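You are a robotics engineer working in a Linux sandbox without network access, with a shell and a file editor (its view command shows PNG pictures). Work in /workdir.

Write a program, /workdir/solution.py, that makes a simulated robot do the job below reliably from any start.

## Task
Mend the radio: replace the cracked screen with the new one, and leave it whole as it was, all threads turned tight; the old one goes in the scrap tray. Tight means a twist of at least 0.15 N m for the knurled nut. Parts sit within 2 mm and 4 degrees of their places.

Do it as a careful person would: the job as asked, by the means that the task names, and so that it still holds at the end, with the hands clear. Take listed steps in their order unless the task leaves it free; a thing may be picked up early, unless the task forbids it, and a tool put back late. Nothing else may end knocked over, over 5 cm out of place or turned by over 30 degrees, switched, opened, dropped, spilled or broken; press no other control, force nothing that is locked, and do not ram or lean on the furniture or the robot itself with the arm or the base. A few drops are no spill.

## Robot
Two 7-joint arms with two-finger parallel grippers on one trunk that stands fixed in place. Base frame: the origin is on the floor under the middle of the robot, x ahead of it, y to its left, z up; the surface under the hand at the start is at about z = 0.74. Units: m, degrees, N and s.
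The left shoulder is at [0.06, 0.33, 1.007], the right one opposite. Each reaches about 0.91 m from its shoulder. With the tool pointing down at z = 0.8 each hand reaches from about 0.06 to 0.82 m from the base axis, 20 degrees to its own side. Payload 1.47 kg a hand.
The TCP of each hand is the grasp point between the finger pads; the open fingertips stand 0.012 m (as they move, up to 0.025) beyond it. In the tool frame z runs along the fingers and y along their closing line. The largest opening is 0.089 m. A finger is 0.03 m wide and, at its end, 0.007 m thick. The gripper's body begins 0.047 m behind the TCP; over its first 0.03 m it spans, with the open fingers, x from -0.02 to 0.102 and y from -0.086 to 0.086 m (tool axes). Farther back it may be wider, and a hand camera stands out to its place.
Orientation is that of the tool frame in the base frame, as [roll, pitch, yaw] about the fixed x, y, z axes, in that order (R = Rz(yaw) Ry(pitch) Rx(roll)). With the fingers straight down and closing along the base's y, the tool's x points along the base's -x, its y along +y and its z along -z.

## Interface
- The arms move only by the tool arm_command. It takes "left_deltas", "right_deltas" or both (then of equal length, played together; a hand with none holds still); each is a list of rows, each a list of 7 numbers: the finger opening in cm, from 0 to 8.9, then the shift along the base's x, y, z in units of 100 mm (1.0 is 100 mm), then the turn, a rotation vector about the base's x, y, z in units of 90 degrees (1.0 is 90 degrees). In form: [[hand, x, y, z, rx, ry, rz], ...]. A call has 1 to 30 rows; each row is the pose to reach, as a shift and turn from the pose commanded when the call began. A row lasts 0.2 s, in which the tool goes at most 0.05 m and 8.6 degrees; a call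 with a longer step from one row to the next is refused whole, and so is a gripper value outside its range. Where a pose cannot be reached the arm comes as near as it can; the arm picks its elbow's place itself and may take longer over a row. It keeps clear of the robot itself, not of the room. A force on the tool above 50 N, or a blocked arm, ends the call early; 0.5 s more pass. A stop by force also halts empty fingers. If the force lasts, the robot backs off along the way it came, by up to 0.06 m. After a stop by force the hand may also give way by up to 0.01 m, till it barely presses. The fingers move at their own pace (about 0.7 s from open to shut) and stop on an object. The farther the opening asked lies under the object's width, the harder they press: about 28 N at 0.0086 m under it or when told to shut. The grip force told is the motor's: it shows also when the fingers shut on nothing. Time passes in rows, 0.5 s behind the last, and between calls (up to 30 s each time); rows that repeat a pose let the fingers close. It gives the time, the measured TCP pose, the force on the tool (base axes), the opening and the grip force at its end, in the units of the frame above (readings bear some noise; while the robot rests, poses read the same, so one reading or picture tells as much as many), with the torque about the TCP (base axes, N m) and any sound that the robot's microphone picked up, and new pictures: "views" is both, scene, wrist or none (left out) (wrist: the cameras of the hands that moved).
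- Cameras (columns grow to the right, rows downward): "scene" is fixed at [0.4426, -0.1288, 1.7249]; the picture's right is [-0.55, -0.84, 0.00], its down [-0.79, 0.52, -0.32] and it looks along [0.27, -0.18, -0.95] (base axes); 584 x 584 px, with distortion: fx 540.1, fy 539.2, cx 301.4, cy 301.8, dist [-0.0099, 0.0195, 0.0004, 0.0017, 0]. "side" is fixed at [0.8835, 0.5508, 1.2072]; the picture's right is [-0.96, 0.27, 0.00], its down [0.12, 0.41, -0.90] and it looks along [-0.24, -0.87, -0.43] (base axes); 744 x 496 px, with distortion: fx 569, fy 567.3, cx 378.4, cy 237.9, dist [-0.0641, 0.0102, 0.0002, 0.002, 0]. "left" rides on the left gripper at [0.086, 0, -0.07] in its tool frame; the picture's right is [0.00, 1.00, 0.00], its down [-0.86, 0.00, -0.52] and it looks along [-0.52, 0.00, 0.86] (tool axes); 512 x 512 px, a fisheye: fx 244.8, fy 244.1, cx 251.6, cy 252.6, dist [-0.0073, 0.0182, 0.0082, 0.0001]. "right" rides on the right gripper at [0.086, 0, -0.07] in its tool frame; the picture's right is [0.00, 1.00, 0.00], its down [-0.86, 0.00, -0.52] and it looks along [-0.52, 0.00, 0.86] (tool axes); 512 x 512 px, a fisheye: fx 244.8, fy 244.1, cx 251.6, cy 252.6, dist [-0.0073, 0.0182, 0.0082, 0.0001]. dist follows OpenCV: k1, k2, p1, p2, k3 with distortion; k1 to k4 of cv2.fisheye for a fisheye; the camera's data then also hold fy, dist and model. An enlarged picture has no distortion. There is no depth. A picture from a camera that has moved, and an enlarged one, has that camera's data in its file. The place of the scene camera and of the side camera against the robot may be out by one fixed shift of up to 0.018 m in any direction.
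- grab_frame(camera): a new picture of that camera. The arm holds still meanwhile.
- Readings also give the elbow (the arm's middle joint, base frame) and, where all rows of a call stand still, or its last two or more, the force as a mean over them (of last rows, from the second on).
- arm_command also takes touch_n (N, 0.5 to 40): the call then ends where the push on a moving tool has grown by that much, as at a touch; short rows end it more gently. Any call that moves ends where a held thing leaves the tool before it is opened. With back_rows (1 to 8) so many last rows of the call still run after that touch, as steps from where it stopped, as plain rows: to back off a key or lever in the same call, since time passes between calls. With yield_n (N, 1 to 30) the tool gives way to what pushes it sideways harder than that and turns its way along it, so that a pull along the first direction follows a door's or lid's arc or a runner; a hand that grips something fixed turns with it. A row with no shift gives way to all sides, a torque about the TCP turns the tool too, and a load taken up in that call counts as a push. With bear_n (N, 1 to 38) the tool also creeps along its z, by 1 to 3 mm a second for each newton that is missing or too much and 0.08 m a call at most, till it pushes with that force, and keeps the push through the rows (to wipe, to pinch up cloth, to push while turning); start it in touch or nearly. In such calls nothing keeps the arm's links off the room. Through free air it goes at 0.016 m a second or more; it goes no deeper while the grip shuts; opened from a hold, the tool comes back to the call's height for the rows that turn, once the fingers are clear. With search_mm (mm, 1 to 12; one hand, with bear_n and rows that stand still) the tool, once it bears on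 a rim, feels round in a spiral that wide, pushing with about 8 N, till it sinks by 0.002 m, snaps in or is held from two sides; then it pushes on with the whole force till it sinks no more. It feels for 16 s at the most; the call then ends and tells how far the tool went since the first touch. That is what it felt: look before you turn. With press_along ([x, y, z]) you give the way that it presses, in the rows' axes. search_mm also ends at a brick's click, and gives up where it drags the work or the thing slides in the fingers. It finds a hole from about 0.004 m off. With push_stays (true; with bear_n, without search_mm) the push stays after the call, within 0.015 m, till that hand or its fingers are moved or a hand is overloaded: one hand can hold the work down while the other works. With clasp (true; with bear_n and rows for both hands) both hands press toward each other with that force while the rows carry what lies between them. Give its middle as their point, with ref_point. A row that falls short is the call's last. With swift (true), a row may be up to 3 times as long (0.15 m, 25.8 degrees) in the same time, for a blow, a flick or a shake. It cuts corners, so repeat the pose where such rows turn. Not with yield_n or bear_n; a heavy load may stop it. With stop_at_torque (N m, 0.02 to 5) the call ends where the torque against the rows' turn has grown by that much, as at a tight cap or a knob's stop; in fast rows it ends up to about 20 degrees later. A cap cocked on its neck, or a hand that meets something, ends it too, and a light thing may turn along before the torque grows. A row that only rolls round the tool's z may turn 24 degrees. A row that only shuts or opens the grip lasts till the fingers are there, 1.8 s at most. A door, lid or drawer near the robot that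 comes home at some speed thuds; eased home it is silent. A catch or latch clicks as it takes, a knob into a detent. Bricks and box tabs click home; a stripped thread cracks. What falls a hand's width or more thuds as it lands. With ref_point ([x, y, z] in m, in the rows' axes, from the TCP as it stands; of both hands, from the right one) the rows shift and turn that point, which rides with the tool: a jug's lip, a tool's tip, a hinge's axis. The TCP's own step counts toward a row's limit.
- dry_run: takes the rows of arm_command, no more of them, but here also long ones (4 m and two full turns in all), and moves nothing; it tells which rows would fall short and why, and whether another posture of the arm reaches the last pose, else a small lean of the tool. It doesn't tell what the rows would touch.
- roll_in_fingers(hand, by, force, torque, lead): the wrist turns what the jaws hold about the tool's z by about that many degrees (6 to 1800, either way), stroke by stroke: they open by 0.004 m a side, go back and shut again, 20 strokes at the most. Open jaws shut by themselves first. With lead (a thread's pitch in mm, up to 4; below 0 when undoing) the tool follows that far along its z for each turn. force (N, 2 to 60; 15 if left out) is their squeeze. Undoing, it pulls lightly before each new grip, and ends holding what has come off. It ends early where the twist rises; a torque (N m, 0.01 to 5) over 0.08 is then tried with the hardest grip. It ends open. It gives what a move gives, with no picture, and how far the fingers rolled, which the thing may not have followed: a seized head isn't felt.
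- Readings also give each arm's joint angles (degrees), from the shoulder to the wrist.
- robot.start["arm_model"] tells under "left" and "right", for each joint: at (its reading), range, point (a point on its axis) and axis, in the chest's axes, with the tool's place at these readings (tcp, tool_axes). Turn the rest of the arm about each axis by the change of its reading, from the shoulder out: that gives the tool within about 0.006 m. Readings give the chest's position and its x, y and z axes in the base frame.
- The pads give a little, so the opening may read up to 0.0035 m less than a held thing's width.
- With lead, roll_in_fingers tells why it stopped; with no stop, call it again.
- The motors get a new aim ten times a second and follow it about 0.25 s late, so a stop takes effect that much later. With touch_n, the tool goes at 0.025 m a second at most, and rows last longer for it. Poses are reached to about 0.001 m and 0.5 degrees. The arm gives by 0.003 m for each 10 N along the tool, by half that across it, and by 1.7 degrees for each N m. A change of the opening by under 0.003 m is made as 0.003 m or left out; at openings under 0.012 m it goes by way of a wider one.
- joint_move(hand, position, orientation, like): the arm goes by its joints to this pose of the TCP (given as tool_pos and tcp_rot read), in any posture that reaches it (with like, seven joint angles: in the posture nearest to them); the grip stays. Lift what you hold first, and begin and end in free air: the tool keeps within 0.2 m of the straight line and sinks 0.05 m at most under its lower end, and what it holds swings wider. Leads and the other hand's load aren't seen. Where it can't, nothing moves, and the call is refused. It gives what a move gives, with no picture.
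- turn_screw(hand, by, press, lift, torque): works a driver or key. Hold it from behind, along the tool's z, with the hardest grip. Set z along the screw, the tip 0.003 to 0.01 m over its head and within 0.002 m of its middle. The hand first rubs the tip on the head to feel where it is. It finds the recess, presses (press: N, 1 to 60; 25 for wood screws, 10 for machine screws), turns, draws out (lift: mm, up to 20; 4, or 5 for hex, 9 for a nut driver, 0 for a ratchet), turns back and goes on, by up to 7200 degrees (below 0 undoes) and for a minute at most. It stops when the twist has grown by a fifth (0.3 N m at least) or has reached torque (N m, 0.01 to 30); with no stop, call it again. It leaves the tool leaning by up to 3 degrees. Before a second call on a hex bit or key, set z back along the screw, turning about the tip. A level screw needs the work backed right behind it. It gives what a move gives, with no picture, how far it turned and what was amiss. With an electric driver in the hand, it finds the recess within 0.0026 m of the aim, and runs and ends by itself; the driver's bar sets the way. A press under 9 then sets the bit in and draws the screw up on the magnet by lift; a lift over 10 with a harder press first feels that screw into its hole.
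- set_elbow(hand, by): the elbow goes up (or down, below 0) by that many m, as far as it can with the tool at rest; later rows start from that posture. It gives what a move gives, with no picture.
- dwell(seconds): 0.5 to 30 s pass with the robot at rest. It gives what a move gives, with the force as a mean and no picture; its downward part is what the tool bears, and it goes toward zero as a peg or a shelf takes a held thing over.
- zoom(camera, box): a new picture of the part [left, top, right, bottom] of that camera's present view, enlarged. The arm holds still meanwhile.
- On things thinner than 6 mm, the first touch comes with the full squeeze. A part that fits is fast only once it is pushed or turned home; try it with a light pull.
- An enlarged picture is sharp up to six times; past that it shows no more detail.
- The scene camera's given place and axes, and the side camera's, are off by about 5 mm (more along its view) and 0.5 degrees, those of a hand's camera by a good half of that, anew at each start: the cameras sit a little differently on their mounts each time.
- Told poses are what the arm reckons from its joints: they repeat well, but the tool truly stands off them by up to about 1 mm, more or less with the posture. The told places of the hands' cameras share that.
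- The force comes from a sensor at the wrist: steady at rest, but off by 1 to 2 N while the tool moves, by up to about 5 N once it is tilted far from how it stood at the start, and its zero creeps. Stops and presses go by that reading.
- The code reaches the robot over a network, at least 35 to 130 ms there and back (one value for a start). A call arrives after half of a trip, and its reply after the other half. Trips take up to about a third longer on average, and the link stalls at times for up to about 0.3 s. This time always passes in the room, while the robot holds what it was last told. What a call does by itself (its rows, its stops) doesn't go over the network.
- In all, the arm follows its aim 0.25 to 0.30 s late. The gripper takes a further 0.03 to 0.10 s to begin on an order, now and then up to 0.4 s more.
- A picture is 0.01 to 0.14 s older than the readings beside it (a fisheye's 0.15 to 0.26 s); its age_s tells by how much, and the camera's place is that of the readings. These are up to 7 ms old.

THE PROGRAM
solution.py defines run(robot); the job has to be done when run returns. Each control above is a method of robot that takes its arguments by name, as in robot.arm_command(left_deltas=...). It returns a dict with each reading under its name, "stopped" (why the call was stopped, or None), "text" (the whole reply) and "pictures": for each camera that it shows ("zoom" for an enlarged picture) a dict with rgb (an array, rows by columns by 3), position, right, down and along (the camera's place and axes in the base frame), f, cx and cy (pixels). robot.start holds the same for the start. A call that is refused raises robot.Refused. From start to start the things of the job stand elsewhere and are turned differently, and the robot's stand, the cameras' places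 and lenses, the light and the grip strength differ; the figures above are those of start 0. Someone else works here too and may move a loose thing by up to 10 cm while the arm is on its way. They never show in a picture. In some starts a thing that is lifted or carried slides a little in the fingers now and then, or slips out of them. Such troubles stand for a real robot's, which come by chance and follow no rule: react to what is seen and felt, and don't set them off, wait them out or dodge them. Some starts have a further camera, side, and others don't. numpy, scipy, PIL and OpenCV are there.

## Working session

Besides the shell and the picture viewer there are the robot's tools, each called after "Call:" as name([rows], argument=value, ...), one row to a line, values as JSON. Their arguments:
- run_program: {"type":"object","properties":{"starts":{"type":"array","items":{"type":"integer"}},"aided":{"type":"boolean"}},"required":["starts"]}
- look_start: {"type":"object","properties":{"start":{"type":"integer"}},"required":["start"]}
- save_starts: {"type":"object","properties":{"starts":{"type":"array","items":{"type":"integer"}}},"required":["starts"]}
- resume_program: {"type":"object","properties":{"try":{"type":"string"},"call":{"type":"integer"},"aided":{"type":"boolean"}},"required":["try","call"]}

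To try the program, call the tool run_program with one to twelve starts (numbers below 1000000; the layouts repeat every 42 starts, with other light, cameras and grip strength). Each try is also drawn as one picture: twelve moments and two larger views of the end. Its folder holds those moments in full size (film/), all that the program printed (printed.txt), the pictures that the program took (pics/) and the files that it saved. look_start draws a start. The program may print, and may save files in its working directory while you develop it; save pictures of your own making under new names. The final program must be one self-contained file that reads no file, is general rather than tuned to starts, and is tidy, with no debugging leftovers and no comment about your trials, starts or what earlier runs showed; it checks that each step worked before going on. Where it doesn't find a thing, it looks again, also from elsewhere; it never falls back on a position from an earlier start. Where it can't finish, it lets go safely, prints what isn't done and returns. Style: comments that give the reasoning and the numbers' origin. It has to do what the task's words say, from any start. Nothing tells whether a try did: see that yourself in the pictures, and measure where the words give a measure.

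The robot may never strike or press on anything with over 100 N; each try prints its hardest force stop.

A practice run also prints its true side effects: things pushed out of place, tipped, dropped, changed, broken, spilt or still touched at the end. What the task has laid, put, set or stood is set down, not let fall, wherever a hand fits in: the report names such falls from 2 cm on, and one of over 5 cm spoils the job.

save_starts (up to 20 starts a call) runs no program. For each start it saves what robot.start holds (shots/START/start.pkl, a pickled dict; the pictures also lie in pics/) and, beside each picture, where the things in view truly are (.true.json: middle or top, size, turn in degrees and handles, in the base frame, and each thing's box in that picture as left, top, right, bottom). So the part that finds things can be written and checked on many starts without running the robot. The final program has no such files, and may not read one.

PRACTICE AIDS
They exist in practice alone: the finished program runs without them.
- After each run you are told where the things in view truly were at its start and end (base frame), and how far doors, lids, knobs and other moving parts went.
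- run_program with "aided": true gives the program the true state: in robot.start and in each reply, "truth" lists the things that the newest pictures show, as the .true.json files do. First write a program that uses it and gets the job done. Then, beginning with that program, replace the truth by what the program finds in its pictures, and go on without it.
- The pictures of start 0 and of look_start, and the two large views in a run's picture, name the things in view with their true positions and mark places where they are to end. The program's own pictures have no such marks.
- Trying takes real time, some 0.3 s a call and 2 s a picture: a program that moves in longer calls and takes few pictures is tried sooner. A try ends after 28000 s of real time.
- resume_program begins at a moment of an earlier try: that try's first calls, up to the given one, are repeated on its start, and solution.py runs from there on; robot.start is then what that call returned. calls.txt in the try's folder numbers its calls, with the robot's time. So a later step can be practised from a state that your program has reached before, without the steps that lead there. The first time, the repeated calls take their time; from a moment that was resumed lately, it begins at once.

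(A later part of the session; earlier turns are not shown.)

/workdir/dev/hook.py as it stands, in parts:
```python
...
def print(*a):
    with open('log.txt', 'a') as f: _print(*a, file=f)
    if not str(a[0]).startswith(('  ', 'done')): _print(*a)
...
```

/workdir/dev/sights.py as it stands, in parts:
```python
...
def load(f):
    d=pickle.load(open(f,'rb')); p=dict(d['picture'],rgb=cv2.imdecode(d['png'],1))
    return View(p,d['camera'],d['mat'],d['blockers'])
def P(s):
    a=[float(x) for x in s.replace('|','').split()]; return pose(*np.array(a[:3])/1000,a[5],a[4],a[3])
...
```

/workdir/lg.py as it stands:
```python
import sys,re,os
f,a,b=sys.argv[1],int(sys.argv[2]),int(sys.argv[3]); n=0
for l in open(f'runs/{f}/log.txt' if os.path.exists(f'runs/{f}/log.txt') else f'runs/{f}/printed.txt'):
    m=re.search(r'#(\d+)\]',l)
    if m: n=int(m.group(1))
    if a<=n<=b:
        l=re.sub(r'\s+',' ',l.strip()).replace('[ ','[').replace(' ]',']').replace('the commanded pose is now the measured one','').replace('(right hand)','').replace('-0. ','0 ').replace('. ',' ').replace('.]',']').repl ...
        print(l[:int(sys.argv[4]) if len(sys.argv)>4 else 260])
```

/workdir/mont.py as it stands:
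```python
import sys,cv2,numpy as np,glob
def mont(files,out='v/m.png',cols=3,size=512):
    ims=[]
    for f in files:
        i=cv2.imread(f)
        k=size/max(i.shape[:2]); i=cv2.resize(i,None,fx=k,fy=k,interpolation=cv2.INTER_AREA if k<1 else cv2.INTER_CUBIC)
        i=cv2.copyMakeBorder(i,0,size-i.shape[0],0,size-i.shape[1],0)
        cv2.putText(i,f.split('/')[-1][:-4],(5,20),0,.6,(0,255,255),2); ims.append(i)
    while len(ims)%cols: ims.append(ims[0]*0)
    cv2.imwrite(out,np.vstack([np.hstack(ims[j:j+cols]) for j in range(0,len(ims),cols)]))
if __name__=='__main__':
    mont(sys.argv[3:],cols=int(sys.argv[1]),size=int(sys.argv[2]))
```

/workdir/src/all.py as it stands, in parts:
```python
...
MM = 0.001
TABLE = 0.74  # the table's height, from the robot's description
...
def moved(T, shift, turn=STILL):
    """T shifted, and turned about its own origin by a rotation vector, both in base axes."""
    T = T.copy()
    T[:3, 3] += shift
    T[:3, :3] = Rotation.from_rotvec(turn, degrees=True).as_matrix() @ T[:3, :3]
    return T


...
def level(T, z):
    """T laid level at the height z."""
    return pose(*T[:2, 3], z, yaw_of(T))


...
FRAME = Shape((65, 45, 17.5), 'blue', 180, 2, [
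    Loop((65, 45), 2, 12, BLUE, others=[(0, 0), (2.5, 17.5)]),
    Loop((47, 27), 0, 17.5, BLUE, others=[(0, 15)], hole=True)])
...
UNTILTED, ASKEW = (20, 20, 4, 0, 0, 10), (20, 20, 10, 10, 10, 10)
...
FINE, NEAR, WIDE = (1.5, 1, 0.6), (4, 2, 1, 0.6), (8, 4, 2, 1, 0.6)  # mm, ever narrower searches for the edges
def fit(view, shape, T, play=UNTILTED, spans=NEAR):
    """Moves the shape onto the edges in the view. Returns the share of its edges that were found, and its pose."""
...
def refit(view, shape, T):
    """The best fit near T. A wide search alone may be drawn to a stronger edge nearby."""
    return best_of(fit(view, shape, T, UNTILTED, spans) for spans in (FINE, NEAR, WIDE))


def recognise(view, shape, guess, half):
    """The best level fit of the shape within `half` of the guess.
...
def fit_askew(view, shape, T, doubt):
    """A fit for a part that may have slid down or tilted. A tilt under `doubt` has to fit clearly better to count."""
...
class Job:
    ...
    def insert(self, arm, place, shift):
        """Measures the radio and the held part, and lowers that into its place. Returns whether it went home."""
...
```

```bash
cd /workdir && python mont.py 3 512 runs/033_start148/f0345.jpg runs/033_start148/f0351.jpg runs/033_start148/f0288.jpg; python lg.py 033_start148 278 305 200 | grep -v 'cand\|recog' | cut -c1-190 | head -50; grep -h 'fit FRAME confirm<pick' runs/03[0-3]*/log.txt | sed 's/.* q \(\S*\) .*/\1/' | sort | uniq -c | head -30
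```

```text
[477.3 #278] askew SCREEN measure_hold<pick (784.0 -1.0 813.9 | 0.0 3.4 24.4) d (-1.0 -0.0 -2.4 | 0.0 3.4 -0.0) q 0.99 pic 278
[477.3 #278] spot new screen (685.0 -5.0 740.0 | 0.0 0.0 0.0)
[479.7 #279] r move 8 [0 -100.34 -5.52 1.97 1.45 -3 3.07] -> [677 -9.6 852.6] [180.0 -23.1 27.4] F [-0.6 -0.1 -0.7] Mz -0.05 w 0.032 g 27.9 j 20 36 7 5 |
[479.7 #280] askew SCREEN measure_hold<set_down (684.6 -5.8 815.4 | 0.2 2.6 27.3) d (-0.5 0.1 -0.7 | 0.2 2.3 -0.0) q 0.99 pic 280
[481.3 #281] r move 4 [0 -0.96 -0.21 0.26 0.89 -2.24 0.08] -> [675.8 -9.6 852.7] [179.8 -26.0 27.7] F [-0.6 -0.1 -0.5] Mz -0.06 w 0.032 g 28.0 j 21 35 7 6 |
[484.5 #282] r move 13 [0 0.02 0.05 -63.98 -0.07 0.08 -0.01] {touch_n: 4} -> [675.7 -9.6 789] [179.8 -26.0 27.7] F [-1.0 0.0 -0.6] Mz -0.07 w 0.032 g 28.0 j 22 42 5 7 |
[486.9 #283] r move 11 [0 0 0 -20 0 0 -0] {touch_n: 2.5} -> [675.9 -9.6 775.6] [179.8 -26.0 27.7] F [-0.6 0.1 -0.1] Mz -0.06 w 0.032 g 27.8 j 22 44 4 7 | stopped in row 9 : TOUCH
[488.0 #284] r move 4 [0 0 0 -6.85 0 0 -0] {touch_n: 2.5} -> [676 -9.5 775.6] [179.8 -26.1 27.7] F [-0.7 0.1 0.5] Mz -0.08 w 0.032 g 27.4 j 22 44 4 7 | stopped in row 3 : TOUCH
[489.0 #285] r set_fingers 1 [4.9 0 0 0 0 0 0] -> [676.1 -9.5 775.7] [179.3 -25.8 27.9] F [-0.6 0.2 -0.3] Mz -0.07 w 0.0488 g 0.0 j 23 44 4 8 |
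[490.6 #286] r move 4 [4.9 0 0 68.4 0 0 0] -> [676.3 -9.1 844.3] [179.5 -25.6 27.8] F [-1.0 -0.1 -0.2] Mz -0.07 w 0.0488 g 0.0 j 21 36 6 6 |
[492.6 #287] r move 7 [4.9 -26.35 -14.01 5 -11.64 22.87 -0.16] -> [649.9 -23.5 849.1] [180.0 0.0 27.6] F [-0.7 -0.1 -0.1] Mz -0.01 w 0.0488 g 0.0 j 22 46 8 3 |
fit the new screen: the hand cannot take the new screen to its seat
[495.1 #289] r move 9 [4.9 85.08 -196.49 56.97 0 0 -18.25] -> [734.3 -219.8 906] [179.9 -0.2 9.1] F [-0.7 0.0 -0.1] Mz -0.01 w 0.0488 g 0.1 j 7 48 2 1 |
[497.8 #291] r move 9 [4.9 -83.65 197.2 -57 0.01 0.07 18.26] -> [650.9 -22.5 848.7] [-180.0 0.2 27.6] F [-0.5 -0.1 -0.2] Mz -0.01 w 0.0488 g 0.0 j 22 46 8 3 |
[499.3 #293] r move 4 [4.9 28.37 14.7 -4.91 0.03 -0.05 0.09] -> [679.2 -8.7 844.1] [-180.0 0.2 27.6] F [-0.5 -0.2 -0.3] Mz -0.01 w 0.0488 g 0.1 j 23 56 7 2 |
[499.3 #294] fit SCREEN confirm<pick (686.0 -4.5 738.9 | 0.0 0.0 27.5) d (-0.5 -0.1 0.0 | 0.0 0.0 -0.1) q 1.00 pic 294
[500.9 #295] r move 4 [4.9 0.1 0.18 -0.03 0.03 -0.05 -0.1] -> [679.2 -8.7 844.2] [-180.0 0.2 27.6] F [-0.8 0.0 -0.2] Mz -0.02 w 0.0488 g 0.0 j 23 56 7 2 |
[504.4 #296] r move 15 [4.9 0.05 0.21 -72.06 0.03 -0.05 -0.03] {touch_n: 5} -> [679.6 -7.6 772.5] [179.8 -0.2 27.6] F [-0.7 0.1 0.3] Mz -0.01 w 0.0488 g 0.0 j 23 60 7 2 |
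[505.6 #297] r set_fingers 1 [0 0 0 0 0 0 0] -> [679.3 -7.7 772.1] [179.8 -0.1 27.6] F [-0.7 0.0 0.0] Mz -0.01 w 0.0 g 21.6 j 23 60 7 2 |
[506.8 #298] r set_fingers 1 [4.9 0 0 0 0 0 0] -> [679.3 -7.7 772.1] [179.8 -0.1 27.6] F [-0.7 0.2 0.0] Mz 0.0 w 0.0488 g 0.1 j 23 60 7 2 |
fit the new screen: the fingers did not shut on the new screen
[508.4 #299] r move 5 [4.9 0 0 72 0 0 0] -> [679.5 -7.7 844.3] [179.8 -0.2 27.6] F [-1.3 0.2 -0.5] Mz -0.01 w 0.0488 g 0.0 j 24 56 7 2 |
[510.8 #300] r move 9 [4.9 55.4 -211.94 62 0 0 -18.23] -> [735 -219.6 905.9] [179.9 -0.1 9.3] F [-0.9 0.2 -0.2] Mz -0.01 w 0.0488 g 0.0 j 7 49 2 1 |
[513.4 #302] r move 9 [4.9 -83.86 197.08 -56.97 0.02 0.04 18.2] -> [650.7 -22.7 849.3] [180.0 -0.2 27.3] F [-0.8 0.0 0.0] Mz 0.0 w 0.0488 g 0.1 j 22 46 7 3 |
[515.3 #304] r move 5 [4.9 -53.36 35.27 -0.24 -0.03 0.05 5.09] -> [597.1 13.2 848.9] [-180.0 -0.1 32.5] F [-0.7 0.0 -0.3] Mz -0.01 w 0.0488 g 0.1 j 25 39 9 4 |
      2 0.51
      3 0.52
      1 0.67
      5 0.79
      4 0.80
      1 0.81
      1 0.87
      1 0.88
      1 0.89
      2 0.90
      5 0.91
      2 0.92
      6 0.93
      3 0.94
     15 0.95
     32 0.96
     26 0.97
```

View /workdir/v/m.png

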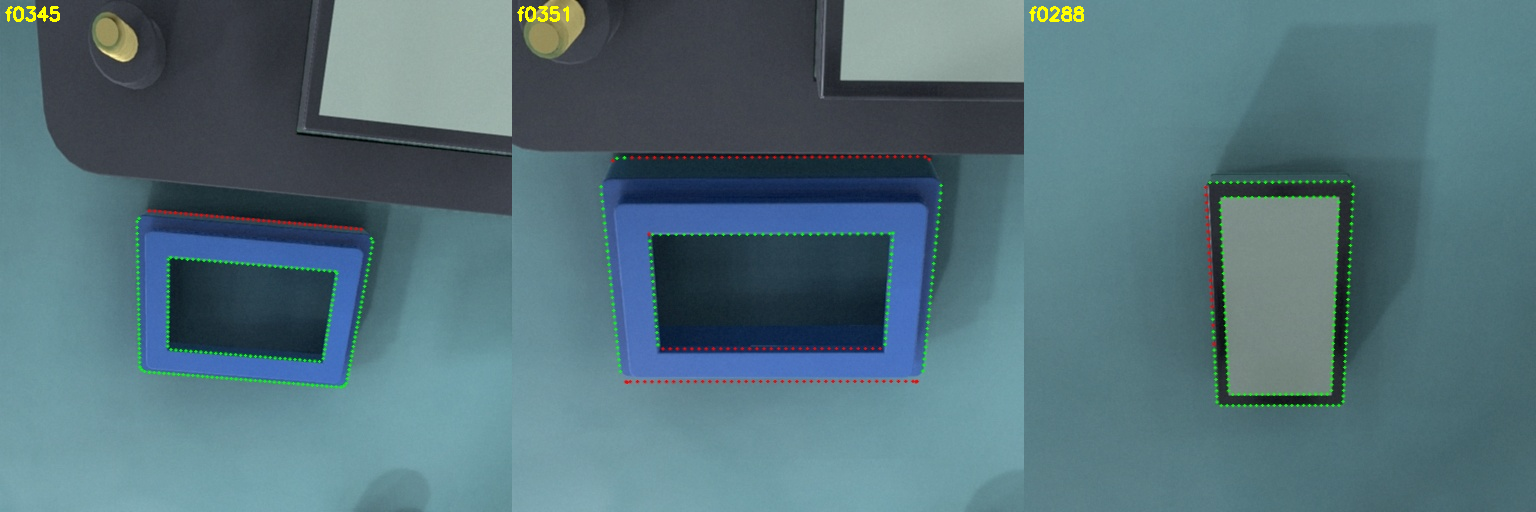

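```bash
cd /workdir && cat > /tmp/t.py <<'E'
import sys; sys.path.insert(0,'dev')
from sights import *
def sh(T): return '(%.1f %.1f %.1f | %.1f %.1f %.1f)' % (*(T[:3, 3] * 1000), *Rotation.from_matrix(T[:3, :3]).as_euler('xyz', degrees=True))
v=load('runs/033_start148/v0351.pkl'); T=P('639.3 -197.9 741.4 | 0.0 0.0 -82.1')
for name,(q,F) in dict(refit=refit(v,FRAME,T),recog=recognise(v,FRAME,level(T,TABLE),.01),ask=fit_askew(v,FRAME,T,5)).items(): print(name,q,sh(F))
for dx in (-2,-1,0,1,2):
  for sp in (FINE,NEAR,WIDE):
    q,F=fit(v,FRAME,moved(level(T,TABLE),[dx*MM,0,0]),UNTILTED,sp); print(dx,sp,round(q,2),sh(F))
E
python /tmp/t.py; grep 'mount' runs/033_start148/log.txt; grep 'FRAME' runs/033_start148/log.txt | grep -v recog | cut -c1-150 | head -20
```

```text
refit 0.5163934426229508 (639.8 -198.2 741.6 | 0.0 0.0 -82.1)
recog 0.5163934426229508 (639.7 -198.2 741.6 | 0.0 0.0 -82.1)
ask 0.6844262295081968 (639.6 -198.0 740.3 | 0.0 0.0 -82.0)
-2 (1.5, 1, 0.6) 0.51 (638.7 -198.4 741.7 | 0.0 0.0 -82.1)
-2 (4, 2, 1, 0.6) 0.52 (639.7 -198.2 741.6 | 0.0 0.0 -82.1)
-2 (8, 4, 2, 1, 0.6) 0.52 (639.7 -198.2 741.6 | 0.0 0.0 -82.1)
-1 (1.5, 1, 0.6) 0.52 (639.8 -198.2 741.6 | 0.0 0.0 -82.1)
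-1 (4, 2, 1, 0.6) 0.52 (639.7 -198.2 741.6 | 0.0 0.0 -82.1)
-1 (8, 4, 2, 1, 0.6) 0.52 (639.7 -198.2 741.6 | 0.0 0.0 -82.1)
0 (1.5, 1, 0.6) 0.52 (639.7 -198.2 741.6 | 0.0 0.0 -82.1)
0 (4, 2, 1, 0.6) 0.52 (639.7 -198.2 741.6 | 0.0 0.0 -82.1)
0 (8, 4, 2, 1, 0.6) 0.52 (639.7 -198.2 741.6 | 0.0 0.0 -82.1)
1 (1.5, 1, 0.6) 0.58 (640.1 -198.1 741.1 | 0.0 0.0 -82.1)
1 (4, 2, 1, 0.6) 0.52 (639.7 -198.2 741.6 | 0.0 0.0 -82.1)
1 (8, 4, 2, 1, 0.6) 0.52 (639.7 -198.2 741.6 | 0.0 0.0 -82.1)
2 (1.5, 1, 0.6) 0.55 (640.5 -198.1 741.6 | 0.0 0.0 -82.1)
2 (4, 2, 1, 0.6) 0.52 (639.7 -198.2 741.6 | 0.0 0.0 -82.1)
2 (8, 4, 2, 1, 0.6) 0.52 (639.7 -198.2 741.6 | 0.0 0.0 -82.1)
  [  33.3 #20] mount (0.2 1.9 -2.0 | 0.1 -0.5 0.1) misfit 3.3
  [ 338.4 #196] fit FRAME confirm<pick (704.5 -223.8 765.9 | 0.0 0.0 -82.6) d (0.4 0.7 -0.5 | 0.0 0.0 0.1) q 0.97 pic 196
  [ 357.9 #208] askew FRAME confirm<pick (704.2 -223.7 765.6 | 0.0 0.0 -82.4) d (0.6 0.3 -1.9 | 0.0 0.0 0.0) q 0.97 pic 208
  [ 365.7 #213] askew FRAME measure_hold<pick (704.0 -223.5 815.1 | -0.1 0.1 -81.7) d (0.9 0.7 -1.8 | 0.0 0.0 0.7) q 0.87 pic 213
  [ 368.4 #215] askew FRAME measure_hold<set_down (550.2 -160.2 815.8 | -0.2 0.1 -81.7) d (0.1 0.1 -0.0 | -0.0 0.0 0.0) q 0.87 pic 215
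  [ 552.8 #332] fit FRAME confirm<pick (549.6 -159.4 740.7 | 0.0 0.0 -82.2) d (0.5 -0.1 -1.2 | 0.0 0.0 0.1) q 0.96 pic 332
  [ 562.2 #337] askew FRAME measure_hold<pick (549.8 -159.9 818.3 | 0.1 -0.0 -81.9) d (0.0 -0.1 1.6 | 0.0 0.0 0.3) q 0.86 pic 337
  [ 579.1 #351] fit FRAME confirm<pick (639.7 -198.2 741.6 | 0.0 0.0 -82.1) d (0.4 0.4 0.3 | 0.0 0.0 -0.0) q 0.52 pic 351
  [ 585.0 #357] fit FRAME confirm<pick (639.6 -198.2 741.6 | 0.0 0.0 -82.2) d (0.3 0.3 0.3 | 0.0 0.0 -0.1) q 0.52 pic 357
  [ 591.1 #363] fit FRAME confirm<pick (639.5 -197.9 741.5 | 0.0 0.0 -82.1) d (0.0 0.3 0.1 | 0.0 0.0 -0.0) q 0.51 pic 363
  [ 597.1 #369] fit FRAME confirm<pick (639.7 -198.0 741.7 | 0.0 0.0 -82.1) d (0.0 0.4 0.5 | 0.0 0.0 0.0) q 0.52 pic 369
  [ 603.3 #375] fit FRAME confirm<pick (639.5 -198.2 741.5 | 0.0 0.0 -82.1) d (0.3 0.3 0.3 | 0.0 0.0 -0.0) q 0.51 pic 375
```

```bash
cd /workdir && grep 'confirm<' runs/02[6-9]*/*.txt runs/03[0-3]*/log.txt | awk '{for(i=1;i<=NF;i++) if($i=="q" && $(i+1)<0.7) print}' | cut -c6-190; grep -c 'confirm<' runs/03[0-3]*/log.txt | awk -F: '{s+=$2} END{print s}'; python lg.py 033_start142 136 186 200 | grep -v 'cand\|recog NUT_' | cut -c1-185 | sed 's/ranked<//; s/try_level<//' | head -70
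```

```text
026_start100/log.txt:  [ 332.8 #194] fit TRAY confirm<scrap (499.8 105.4 739.2 | 0.0 0.0 173.7) d (-0.2 0.6 0.2 | 0.0 0.0 0.2) q 0.62 pic 194
027_start86/log.txt:  [ 654.2 #404] fit FRAME confirm<pick (305.4 -224.6 740.8 | 0.0 0.0 -117.0) d (0.1 -0.0 0.3 | 0.0 0.0 -0.0) q 0.68 pic 404
028_start86/log.txt:  [ 788.9 #475] fit FRAME confirm<pick (305.7 -224.7 740.8 | 0.0 0.0 -117.0) d (-0.1 0.3 0.4 | 0.0 0.0 0.0) q 0.68 pic 475
029_start86/log.txt:  [ 645.8 #388] fit FRAME confirm<pick (305.5 -224.9 741.1 | 0.0 0.0 -117.0) d (0.4 0.4 0.7 | 0.0 0.0 -0.0) q 0.68 pic 388
030_start107/log.txt:  [ 345.7 #198] fit TRAY confirm<scrap (610.3 15.2 739.1 | 0.0 0.0 152.8) d (0.1 0.4 0.8 | 0.0 0.0 0.0) q 0.66 pic 198
032_start132/log.txt:  [ 644.6 #377] fit FRAME_edge confirm<pick (436.8 -7.4 755.1 | 1.6 -0.4 -126.3) d (3.9 0.0 0.1 | -0.0 0.0 0.3) q 0.34 pic 377
032_start134/log.txt:  [ 492.3 #290] fit FRAME confirm<pick (435.2 -201.3 740.6 | 0.0 0.0 -72.9) d (0.3 0.1 0.0 | 0.0 0.0 -0.1) q 0.67 pic 290
032_start137/log.txt:  [ 385.5 #217] fit SCREEN_edge confirm<pick (789.4 -5.8 776.7 | 0.0 0.0 -126.3) d (-7.0 -0.7 -9.3 | 0.0 0.0 -0.0) q 0.61 pic 217
032_start137/log.txt:  [ 406.2 #228] fit SCREEN_edge confirm<pick (790.8 -5.5 776.7 | 0.0 0.0 -126.3) d (-6.2 -2.1 -8.7 | 0.0 0.0 -0.0) q 0.61 pic 228
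032_start137/log.txt:  [ 427.4 #239] fit SCREEN_edge confirm<pick (790.4 -6.1 776.6 | 0.0 0.0 -126.3) d (-6.5 -2.0 -8.8 | 0.0 0.0 0.1) q 0.61 pic 239
032_start137/log.txt:  [ 448.4 #250] fit SCREEN_edge confirm<pick (790.2 -6.1 776.6 | 0.0 0.0 -126.3) d (-6.2 -1.8 -9.0 | 0.0 0.0 -0.0) q 0.62 pic 250
032_start137/log.txt:  [ 474.3 #263] fit SCREEN_edge confirm<pick (765.5 -4.5 786.6 | 0.0 0.0 -126.3) d (7.3 0.0 0.1 | 0.0 0.0 0.1) q 0.25 pic 263
033_start142/log.txt:  [ 455.1 #280] fit TRAY confirm<scrap (500.0 106.1 739.3 | 0.0 0.0 173.9) d (-0.2 -0.2 0.4 | 0.0 0.0 0.1) q 0.63 pic 280
033_start147/log.txt:  [ 487.6 #280] fit TRAY confirm<scrap (655.4 67.5 739.3 | 0.0 0.0 93.6) d (-1.3 -0.0 -0.0 | 0.0 0.0 0.0) q 0.00 pic 280
033_start147/log.txt:  [ 544.0 #309] fit TRAY confirm<scrap (682.7 309.5 738.7 | 0.0 0.0 154.0) d (-11.7 -3.7 -0.4 | 0.0 0.0 -2.5) q 0.01 pic 309
033_start147/log.txt:  [ 611.1 #342] fit TRAY confirm<scrap (471.8 404.0 741.0 | 0.0 0.0 179.9) d (0.1 -2.3 0.0 | 0.0 0.0 1.5) q 0.02 pic 342
033_start148/log.txt:  [ 579.1 #351] fit FRAME confirm<pick (639.7 -198.2 741.6 | 0.0 0.0 -82.1) d (0.4 0.4 0.3 | 0.0 0.0 -0.0) q 0.52 pic 351
033_start148/log.txt:  [ 585.0 #357] fit FRAME confirm<pick (639.6 -198.2 741.6 | 0.0 0.0 -82.2) d (0.3 0.3 0.3 | 0.0 0.0 -0.1) q 0.52 pic 357
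033_start148/log.txt:  [ 591.1 #363] fit FRAME confirm<pick (639.5 -197.9 741.5 | 0.0 0.0 -82.1) d (0.0 0.3 0.1 | 0.0 0.0 -0.0) q 0.51 pic 363
033_start148/log.txt:  [ 597.1 #369] fit FRAME confirm<pick (639.7 -198.0 741.7 | 0.0 0.0 -82.1) d (0.0 0.4 0.5 | 0.0 0.0 0.0) q 0.52 pic 369
033_start148/log.txt:  [ 603.3 #375] fit FRAME confirm<pick (639.5 -198.2 741.5 | 0.0 0.0 -82.1) d (0.3 0.3 0.3 | 0.0 0.0 -0.0) q 0.51 pic 375
033_start149/log.txt:  [ 414.1 #250] fit TRAY confirm<scrap (609.8 16.6 739.4 | 0.0 0.0 153.1) d (0.1 0.2 1.2 | 0.0 0.0 0.1) q 0.66 pic 250
1250
[235.2 #136] r roll 13 [4.15 0 0 0 0 0 -300] -> [658.6 -267.9 815.2] [180.0 0.4 -141.8] F [-0.4 -0.1 0.0] Mz 0.0 w 0.0416 g 0.0 j 19 35 -16 140 |
[236.0 #137] r move 1 [4.15 0 0 0.83 0 0 0] -> [658.4 -267.4 816.5] [-180.0 0.4 -141.4] F [-0.5 0.0 0.2] Mz 0.01 w 0.0416 g 0.1 j 19 35 -16 139 |
[237.3 #138] r set_fingers 1 [0 0 0 0 0 0 0] -> [658.6 -267.6 816.5] [180.0 0.4 -141.7] F [0.0 -0.4 0.2] Mz -0.01 w 0.0248 g 28.1 j 19 35 -16 139 |
[240.5 #139] r roll 13 [0 0 0 0 0 0 300] -> [658.7 -267.6 816.9] [-180.0 0.4 158.5] F [-0.9 -1.0 2.8] Mz 0.01 w 0.0248 g 28.0 j -25 41 39 -133 |
[241.7 #140] r move 3 [0 0 0 3 0 0 0] -> [658.6 -267.8 818.7] [-180.0 0.4 158.2] F [-0.4 -0.7 0.0] Mz 0.01 w 0.0248 g 27.4 j -25 41 39 -133 |
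[242.9 #141] r move 3 [0 0 0 3 0 0 0] -> [658.3 -267.6 822.1] [-180.0 0.4 158.2] F [-0.5 0.1 -0.1] Mz 0.01 w 0.0248 g 27.6 j -25 41 39 -133 |
[244.2 #142] r move 3 [0 0 0 22 0 0 0] -> [658.9 -267.9 844.4] [-180.0 0.4 158.2] F [-0.9 0.4 0.0] Mz 0.01 w 0.0248 g 27.8 j -25 39 40 -134 |
DROP right nut lifting #142 (659.1 -268.0 816.4 | 0.0 0.4 158.2)
[245.6 #143] r set_fingers 1 [3.65 0 0 0 0 0 0] -> [658.7 -267.8 844.4] [-180.0 0.4 158.2] F [-0.8 0.3 0.0] Mz 0.0 w 0.0367 g 0.2 j -25 39 40 -134 |
[246.8 #144] r set_fingers 1 [0 0 0 0 0 0 0] -> [658.7 -267.8 844.4] [-180.0 0.4 158.2] F [-0.9 0.1 -0.1] Mz 0.0 w 0.0 g 22.9 j -25 39 40 -134 |
unscrew the right nut: the right nut slipped out of the fingers
[248.0 #145] r set_fingers 1 [4.15 0 0 0 0 0 0] -> [658.7 -267.8 844.4] [-180.0 0.4 158.2] F [-0.9 0.1 0.0] Mz 0.0 w 0.0413 g 0.0 j -25 39 40 -134 |
[253.2 #146] r move 22 [4.15 -13.44 77.87 77.6 0.53 -0.04 -144.74] -> [645 -190 921.8] [-179.8 -0.1 13.7] F [-0.5 0.0 -0.2] Mz 0.01 w 0.0413 g 0.0 j 0 28 17 5 |
[253.2 #147] recog PLATE sight (659.0 -186.7 766.1 | 0.0 0.0 -52.8) d (-0.3 -0.8 0.1 | 0.0 0.0 0.5) q 1.00 pic 147
[255.2 #148] r move 6 [4.15 -26.09 -82.05 -43.94 -0.06 0.02 -7.61] -> [619 -271.9 877.7] [-179.9 -0.3 5.8] F [-0.4 -0.2 -0.1] Mz 0.01 w 0.0413 g 0.1 j -8 23 16 5 |
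[255.2 #149] recog NUT sight (638.9 -268.2 740.1 | 0.0 0.0 158.2) d (18.4 7.7 0.1 | 0.0 0.0 -0.0) q 0.35 pic 149
[255.2 #149] recog NUT sight (645.6 -270.0 756.8 | 0.0 0.0 158.2) d (11.5 6.9 0.8 | 0.0 0.0 -0.0) q 0.41 pic 149
[255.2 #149] recog NUT sight (649.3 -269.9 766.0 | 0.0 0.0 158.2) d (8.1 5.4 -0.0 | 0.0 0.0 -0.0) q 0.52 pic 149
[255.2 #149] recog NUT sight (657.1 -268.0 786.3 | 0.0 0.0 158.2) d (1.6 0.8 4.3 | 0.0 0.0 -0.0) q 0.95 pic 149
[255.2 #149] recog NUT sight (657.5 -267.9 787.4 | 0.0 0.0 158.2) d (1.3 0.6 -0.5 | 0.0 0.0 -0.0) q 0.95 pic 149
[255.2 #149] recog NUT sight (658.4 -267.9 789.7 | 0.0 0.0 158.2) d (0.5 0.2 -6.3 | 0.0 0.0 -0.0) q 0.95 pic 149
[258.3 #150] r move 4 [4.15 -1.78 -0.18 12.41 -0.04 0.09 0.04] -> [617.3 -271.4 889.7] [-179.9 -0.3 5.8] F [-0.4 -0.3 0.0] Mz 0.01 w 0.0413 g 0.0 j -8 21 16 4 |
[258.3 #151] recog NUT sight (642.5 -273.1 740.0 | 0.0 0.0 158.2) d (11.6 10.1 -0.0 | 0.0 0.0 -0.0) q 0.35 pic 151
[258.3 #151] recog NUT sight (647.0 -270.1 756.5 | 0.0 0.0 158.2) d (8.6 5.7 0.5 | 0.0 0.0 -0.0) q 0.43 pic 151
[258.3 #151] recog NUT sight (650.6 -269.7 766.6 | 0.0 0.0 158.2) d (5.4 3.9 0.6 | 0.0 0.0 -0.0) q 0.48 pic 151
[258.3 #151] recog NUT sight (657.4 -268.2 786.3 | 0.0 0.0 158.2) d (-0.4 0.0 4.3 | 0.0 0.0 -0.0) q 1.00 pic 151
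[258.3 #151] recog NUT sight (657.8 -268.1 787.5 | 0.0 0.0 158.2) d (-0.7 -0.2 -0.3 | 0.0 0.0 -0.0) q 1.00 pic 151
[258.3 #151] recog NUT sight (658.6 -268.0 789.8 | 0.0 0.0 158.2) d (-1.4 -0.6 -6.2 | 0.0 0.0 -0.0) q 1.00 pic 151
[261.8 #152] r move 6 [4.15 27.11 81.75 31.87 -0.04 0.08 7.57] -> [644.5 -190.3 922.2] [179.9 0.1 13.6] F [-0.5 0.1 0.0] Mz 0.01 w 0.0413 g 0.0 j -1 28 18 5 |
[261.8 #153] recog PLATE sight (659.0 -186.9 766.1 | 0.0 0.0 -52.7) d (0.2 -0.1 0.1 | 0.0 0.0 0.0) q 1.00 pic 153
[263.8 #154] r move 6 [4.15 13.56 -77.87 -78.06 0.03 -0.02 -7.59] -> [657.6 -268.2 843.5] [179.9 0.0 5.9] F [-0.6 0.1 -0.1] Mz 0.01 w 0.0413 g 0.1 j -5 33 14 5 |
[265.8 #155] r roll 7 [4.15 0 0 0 0.01 -0.08 -145.76] -> [657.8 -268.1 843.3] [179.9 0.0 -140.1] F [-0.4 -0.3 -0.2] Mz 0.01 w 0.0413 g 0.1 j 15 33 -11 141 |
[265.8 #156] fit PLATE confirm<confirm_radio (659.5 -185.8 764.8 | 0.0 0.0 -53.2) d (-0.6 1.0 -1.3 | 0.0 0.0 -0.4) q 0.98 pic 156
[267.4 #157] r move 4 [4.15 0 1.1 0.15 0.03 0 -0] -> [657.8 -267.3 843.5] [180.0 0.0 -139.8] F [-0.5 0.3 -0.2] Mz 0.01 w 0.0413 g 0.0 j 15 32 -11 141 |
[269.2 #158] r move 6 [4.15 0.02 0.08 -29.19 0 0 -0.02] {touch_n: 5} -> [658 -266.6 814.2] [179.9 -0.1 -139.8] F [-0.3 -0.1 0.1] Mz 0.02 w 0.0413 g 0.0 j 15 35 -10 140 |
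[270.4 #159] r set_fingers 1 [0 0 0 0 0 0 0] -> [657.9 -267.3 814.8] [180.0 -0.1 -139.8] F [0.6 -2.1 0.3] Mz 0.03 w 0.024 g 27.9 j 15 35 -11 140 |
[273.6 #160] r roll 13 [0 0 0 0 0 0 300] -> [658.1 -266.9 815.9] [179.8 0.0 136.8] F [0.5 -0.8 2.3] Mz -0.02 w 0.0 g 16.0 j -26 42 41 -111 | stopped in row 13 : the held thing left the 
[274.8 #161] r move 3 [0 0 0 3 0 0 0] -> [658.1 -266.9 818.7] [179.8 -0.1 136.8] F [-0.4 -0.1 0.1] Mz 0.01 w 0.0 g 15.8 j -26 42 41 -111 |
[276.0 #162] r move 3 [0 0 0 3 0 0 0] -> [658 -266.8 821.9] [179.8 0.0 136.8] F [-0.2 0.3 -0.5] Mz 0.01 w 0.0 g 15.9 j -26 42 41 -111 |
[277.3 #163] r move 3 [0 0 0 22.1 0 0 0] -> [658.6 -266.7 844.1] [179.8 0.0 136.8] F [-0.2 -0.3 -0.1] Mz 0.01 w 0.0 g 16.1 j -27 40 42 -112 |
unscrew the right nut: the right nut slipped out of the fingers
[278.5 #164] r set_fingers 1 [4.15 0 0 0 0 0 0] -> [658.6 -266.7 843.8] [179.8 0.0 136.8] F [-0.1 -0.3 0.1] Mz 0.01 w 0.0416 g 0.1 j -27 40 42 -112 |
[282.9 #165] r move 19 [4.15 -13.68 77.37 77.9 0.06 0.24 -123.28] -> [644.6 -189.2 921.9] [-179.9 -0.2 13.3] F [-0.3 -0.2 -0.2] Mz 0.01 w 0.0421 g 0.0 j -4 29 22 7 |
[282.9 #166] recog PLATE sight (655.8 -159.5 766.0 | 0.0 0.0 -48.5) d (-23.2 12.9 0.0 | 0.0 0.0 4.7) q 1.00 pic 166
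[285.0 #167] r move 4 [4.15 -3.4 25.65 0.06 -0.04 0.05 2.51] -> [640.6 -164.2 922.1] [-179.9 -0.2 15.9] F [-0.3 0.0 -0.4] Mz 0.01 w 0.0421 g 0.1 j -2 29 23 7 |
[285.0 #168] recog PLATE sight (655.7 -159.6 766.2 | 0.0 0.0 -48.5) d (-0.0 -0.2 0.2 | 0.0 0.0 -0.0) q 1.00 pic 168
[287.0 #169] r move 6 [4.15 -22.29 -107.03 -44.05 -0.04 0.05 -9.9] -> [618.5 -270.3 877.8] [-180.0 0.0 6.3] F [-0.2 0.0 -0.3] Mz 0.01 w 0.0421 g 0.0 j -12 24 21 6 |
[287.0 #170] recog NUT sight (643.1 -234.7 740.3 | 0.0 0.0 136.8) d (33.2 -12.6 0.3 | 0.0 0.0 0.0) q 0.32 pic 170
[287.0 #170] recog NUT sight (649.1 -236.8 756.3 | 0.0 0.0 136.8) d (27.3 -15.2 0.3 | 0.0 0.0 0.0) q 0.43 pic 170
[287.0 #170] recog NUT sight (653.5 -238.6 768.2 | 0.0 0.0 136.8) d (23.0 -16.9 2.2 | 0.0 0.0 0.0) q 0.56 pic 170
[287.0 #170] recog NUT sight (660.5 -241.0 786.4 | 0.0 0.0 136.8) d (16.2 -19.9 4.4 | 0.0 0.0 0.0) q 0.98 pic 170
[287.0 #170] recog NUT sight (661.0 -241.2 787.9 | 0.0 0.0 136.8) d (15.7 -20.1 0.0 | 0.0 0.0 0.0) q 0.98 pic 170
[287.0 #170] recog NUT sight (661.7 -241.6 790.2 | 0.0 0.0 136.8) d (14.9 -20.3 -5.8 | 0.0 0.0 0.0) q 0.98 pic 170
[290.2 #171] r move 4 [4.15 2.12 23.79 12.51 0 0 2.31] -> [621.2 -247.1 890.5] [-180.0 0.1 8.2] F [-0.1 -0.3 -0.4] Mz 0.01 w 0.0421 g 0.1 j -10 24 22 7 |
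[290.2 #172] recog NUT sight (645.3 -240.6 740.5 | 0.0 0.0 136.8) d (11.3 10.1 0.5 | 0.0 0.0 0.0) q 0.34 pic 172
[290.2 #172] recog NUT sight (649.4 -243.2 756.4 | 0.0 0.0 136.8) d (6.5 9.1 0.4 | 0.0 0.0 0.0) q 0.45 pic 172
[290.2 #172] recog NUT sight (653.1 -243.1 766.4 | 0.0 0.0 136.8) d (4.0 6.5 0.4 | 0.0 0.0 0.0) q 0.51 pic 172
[290.2 #172] recog NUT sight (660.3 -241.5 786.5 | 0.0 0.0 136.8) d (-0.2 0.4 4.5 | 0.0 0.0 0.0) q 0.97 pic 172
[290.2 #172] recog NUT sight (660.8 -241.4 787.7 | 0.0 0.0 136.8) d (-0.5 0.0 -0.1 | 0.0 0.0 0.0) q 1.00 pic 172
[290.2 #172] recog NUT sight (661.6 -241.3 790.3 | 0.0 0.0 136.8) d (-1.0 -0.6 -5.7 | 0.0 0.0 0.0) q 1.00 pic 172
[293.7 #173] r move 6 [4.15 20.29 83.2 31.54 0.01 -0.03 7.6] -> [640.9 -163.7 921.4] [-179.8 0.0 15.7] F [-0.5 0.1 -0.2] Mz 0.01 w 0.0416 g 0.1 j -2 30 24 8 |
[293.7 #174] recog PLATE sight (655.7 -159.2 766.1 | 0.0 0.0 -48.5) d (-0.3 0.3 0.1 | 0.0 0.0 -0.1) q 1.00 pic 174
[295.7 #175] r move 6 [4.15 19.43 -76.53 -77.82 -0.06 -0.01 -7.38] -> [660.6 -240.3 844] [179.7 -0.2 8.6] F [-0.5 0.2 -0.2] Mz 0.01 w 0.0421 g 0.0 j -7 35 19 8 |
[297.5 #176] r roll 6 [4.15 0 0 0 0.18 -0.2 -143.04] -> [660.3 -240.1 843.7] [-180.0 0.4 -134.5] F [-0.5 -0.2 -0.3] Mz 0.01 w 0.0421 g 0.1 j 13 33 -6 140 |
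[297.5 #177] fit PLATE confirm<confirm_radio (656.4 -159.5 765.6 | 0.0 0.0 -49.1) d (0.7 0.3 -0.5 | 0.0 0.0 -0.5) q 1.00 pic 177
[299.1 #178] r move 4 [4.15 -0.06 -0.32 0 0.08 0.07 -0] -> [660.6 -240.7 843.7] [180.0 0.3 -134.1] F [0.0 0.0 -0.2] Mz 0.01 w 0.0421 g 0.2 j 13 33 -5 139 |
[300.9 #179] r move 6 [4.15 -0.02 0.03 -28.46 -0.06 0.06 -0.12] {touch_n: 5} -> [660.9 -240.5 815.7] [179.9 -0.1 -134.6] F [-0.2 0.2 -0.3] Mz 0.01 w 0.0421 g 0.1 j 13 36 -6 140 |
[302.2 #180] r set_fingers 1 [0 0 0 0 0 0 0] -> [661.1 -241.3 815.7] [179.9 0.0 -134.6] F [1.0 -1.3 0.0] Mz 0.04 w 0.024 g 28.4 j 13 36 -6 140 |
[305.4 #181] r roll 13 [0 0 0 0 0 0 300] -> [661 -241.1 816] [179.8 0.1 165.5] F [-0.9 -2.4 2.4] Mz 0.0 w 0.024 g 27.4 j -28 48 49 -133 |
[306.6 #182] r move 3 [0 0 0 3 0 0 0] -> [660.7 -240.6 818.6] [-179.9 0.2 165.5] F [-0.1 -0.7 0.1] Mz 0.01 w 0.024 g 27.8 j -28 47 49 -133 |
```

```bash
cd /workdir && grep '#160\]' runs/033_start142/log.txt | cut -c1-600; ls runs/033_start142 | grep -v '^[vf][0-9]\|^state\|^spot'; sed -n 158,163p runs/033_start142/calls.txt | cut -c1-300; grep -n 'step \|^fit\|^DROP' runs/033_start144/log.txt | cut -c1-140 | tail -12; python lg.py 033_start144 330 430 200 | grep 'PLATE\|TOUCH\|^fit' | cut -c1-185 | head -50
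```

```text
    [ 273.6 #160] r roll 13 [  0.   0.   0.   0.   0.  -0. 300.]  -> [ 658.1 -266.9  815.9] [179.8, 0.0, 136.8] F [0.5, -0.8, 2.3] Mz -0.02 w 0.0 g 16.0 j -26 42 41 -111 | stopped in row 13 (right hand): the held thing left the tool; the commanded pose is now the measured one
calls.txt
film
film.png
log.txt
pics
printed.txt
solution.py
158 269.2 s arm_command
159 270.4 s arm_command
160 273.6 s arm_command
161 274.8 s arm_command
162 276.0 s arm_command
163 277.3 s arm_command
343:  [ 432.5 #258] step take out the screen frame
363:  [ 460.1 #275] step put the cracked screen in the scrap tray
408:  [ 537.2 #317] step fit the new screen
433:  [ 571.2 #340] step fit the screen frame
457:  [ 605.1 #362] step fit the face plate
545:fit the face plate: the face plate does not go into its seat
579:  [ 778.4 #480] step screw the left nut on tight
659:  [ 909.8 #558] step screw the right nut on tight
737:  [1038.8 #634] step see that the cracked screen still lies in the tray
744:  [1044.6 #639] step free the hands
745:  [1044.6 #639] step take the right hand away
747:  [1049.1 #640] step take the left hand away
[566.5 #335] r move 9 [0 0 0 -17 0 0 0] {touch_n: 3} -> [702.9 -238.1 796.6] [-179.7 0.2 -95.5] F [0.3 -0.3 0.4] Mz -0.01 w 0.0319 g 28.0 j 17 46 -12 97 | stopped in row 5 : TOUCH
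[567.9 #336] r move 6 [0 0 0 -11.66 0 0 0] {touch_n: 3} -> [703 -238.1 792.9] [-179.7 0.2 -95.5] F [0.6 -0.1 1.1] Mz -0.01 w 0.0319 g 28.3 j 17 46 -12 97 | stopped in row 4 : TOUCH
[569.0 #337] r move 4 [0 0 0 -7.96 0 0 0] {touch_n: 3} -> [703 -238.1 792.9] [-179.7 0.2 -95.5] F [0.7 -0.1 1.2] Mz 0.0 w 0.0319 g 28.0 j 17 46 -12 97 | stopped in row 3 : TOUCH
[601.7 #358] r move 14 [0 0 0 -26 0 0 0] {touch_n: 3} -> [703.2 -237.1 793.2] [-180.0 0.0 83.6] F [0.5 0.0 0.9] Mz 0.01 w 0.0451 g 27.8 j -2 47 15 -68 | stopped in row 13 : TOUCH
[602.9 #359] r move 4 [0 0 0 -7.54 0 0 0] {touch_n: 3} -> [703.1 -236.8 793.2] [-180.0 0.0 83.6] F [0.7 0.0 1.2] Mz 0.0 w 0.0451 g 28.1 j -2 47 15 -68 | stopped in row 3 : TOUCH
[611.3 #366] recog PLATE try_level<sight (495.5 -300.0 739.8 | 0.0 0.0 -95.8) d (-0.0 0.5 -0.2 | 0.0 0.0 -0.1) q 1.00 pic 366
[613.1 #368] fit PLATE confirm<pick (495.5 -300.0 739.5 | 0.0 0.0 -95.8) d (0.0 0.1 -0.3 | 0.0 0.0 0.0) q 1.00 pic 368
[621.5 #373] askew PLATE measure_hold<pick (494.7 -299.7 815.3 | -0.1 0.1 -95.8) d (-0.2 -0.2 -0.4 | 0.0 0.0 -0.1) q 0.98 pic 373
[626.6 #377] askew PLATE measure_hold<insert (749.1 -242.3 815.6 | -0.0 0.1 -95.8) d (0.0 0.0 0.1 | 0.0 0.0 0.0) q 0.94 pic 377
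[632.8 #380] r move 13 [0 0 0 -25 0 0 -0] {touch_n: 3} -> [752.8 -243.3 815] [-179.7 -0.1 -5.3] F [0.7 0.1 0.7] Mz -0.01 w 0.0141 g 28.4 j 6 57 2 13 | stopped in row 9 : TOUCH
[634.0 #381] r move 7 [0 0 0 -12.78 0 0 -0] {touch_n: 3} -> [752.8 -243.3 815] [-179.7 -0.1 -5.3] F [0.8 -0.2 1.0] Mz -0.01 w 0.0141 g 27.4 j 6 57 2 13 | stopped in row 3 : TOUCH
[642.5 #388] askew PLATE measure_hold<insert (747.0 -242.6 815.8 | -0.0 0.1 -95.3) d (-0.2 -0.0 -0.1 | 0.0 0.0 -0.0) q 0.97 pic 388
[648.5 #391] r move 13 [0 0 0 -25 0 0 0] {touch_n: 3} -> [752 -243.4 814.8] [-179.7 -0.2 -5.8] F [0.8 0.3 0.2] Mz 0.0 w 0.0141 g 27.9 j 6 57 1 13 | stopped in row 9 : TOUCH
[649.7 #392] r move 7 [0 0 0 -12.62 0 0 0] {touch_n: 3} -> [752 -243.4 814.8] [-179.7 -0.1 -5.8] F [0.8 0.3 0.8] Mz 0.02 w 0.0141 g 28.3 j 6 57 1 13 | stopped in row 3 : TOUCH
[658.4 #399] askew PLATE measure_hold<insert (750.6 -242.7 816.0 | 0.0 0.1 -95.8) d (-0.0 -0.0 0.0 | 0.0 0.0 0.0) q 0.97 pic 399
[664.3 #402] r move 13 [0 0 0 -25 0 0 -0] {touch_n: 3} -> [753.5 -243.5 814.8] [-179.8 -0.1 -5.8] F [0.4 0.1 0.8] Mz 0.0 w 0.0141 g 28.6 j 6 57 1 13 | stopped in row 9 : TOUCH
[665.6 #403] r move 7 [0 0 0 -12.81 0 0 -0] {touch_n: 3} -> [753.2 -243.6 814.3] [-179.9 0.2 -5.8] F [0.5 0.0 0.7] Mz -0.01 w 0.0141 g 27.9 j 6 58 1 13 | stopped in row 4 : TOUCH
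[674.1 #410] askew PLATE measure_hold<insert (748.5 -243.2 816.5 | 0.0 -0.3 -95.8) d (0.1 -0.0 -0.1 | 0.0 0.0 -0.0) q 0.97 pic 410
[680.2 #413] r move 13 [0 0 0 -25 0 0 0] {touch_n: 3} -> [752.7 -244.3 814.9] [-179.8 0.0 -5.5] F [0.6 0.8 1.0] Mz -0.03 w 0.0141 g 28.0 j 6 57 1 13 | stopped in row 9 : TOUCH
[681.4 #414] r move 7 [0 0 0 -12.72 0 0 0] {touch_n: 3} -> [752.7 -244.3 814.9] [-179.8 0.0 -5.5] F [0.8 0.6 1.2] Mz -0.01 w 0.0141 g 27.6 j 6 57 1 13 | stopped in row 3 : TOUCH
[689.7 #421] askew PLATE measure_hold<insert (748.2 -242.3 815.6 | -0.1 -0.0 -95.5) d (-0.0 0.0 -0.0 | 0.0 0.0 0.0) q 0.96 pic 421
[695.8 #424] r move 13 [0 0 0 -25 0 0 0] {touch_n: 3} -> [752.7 -242 814.9] [-179.9 0.0 -5.5] F [0.8 0.6 0.9] Mz -0.01 w 0.0141 g 28.2 j 6 57 1 13 | stopped in row 9 : TOUCH
[697.0 #425] r move 7 [0 0 0 -12.47 0 0 0] {touch_n: 3} -> [752.6 -242 814.9] [-179.9 0.0 -5.5] F [0.7 0.6 1.2] Mz -0.02 w 0.0141 g 28.3 j 6 57 1 13 | stopped in row 3 : TOUCH
```

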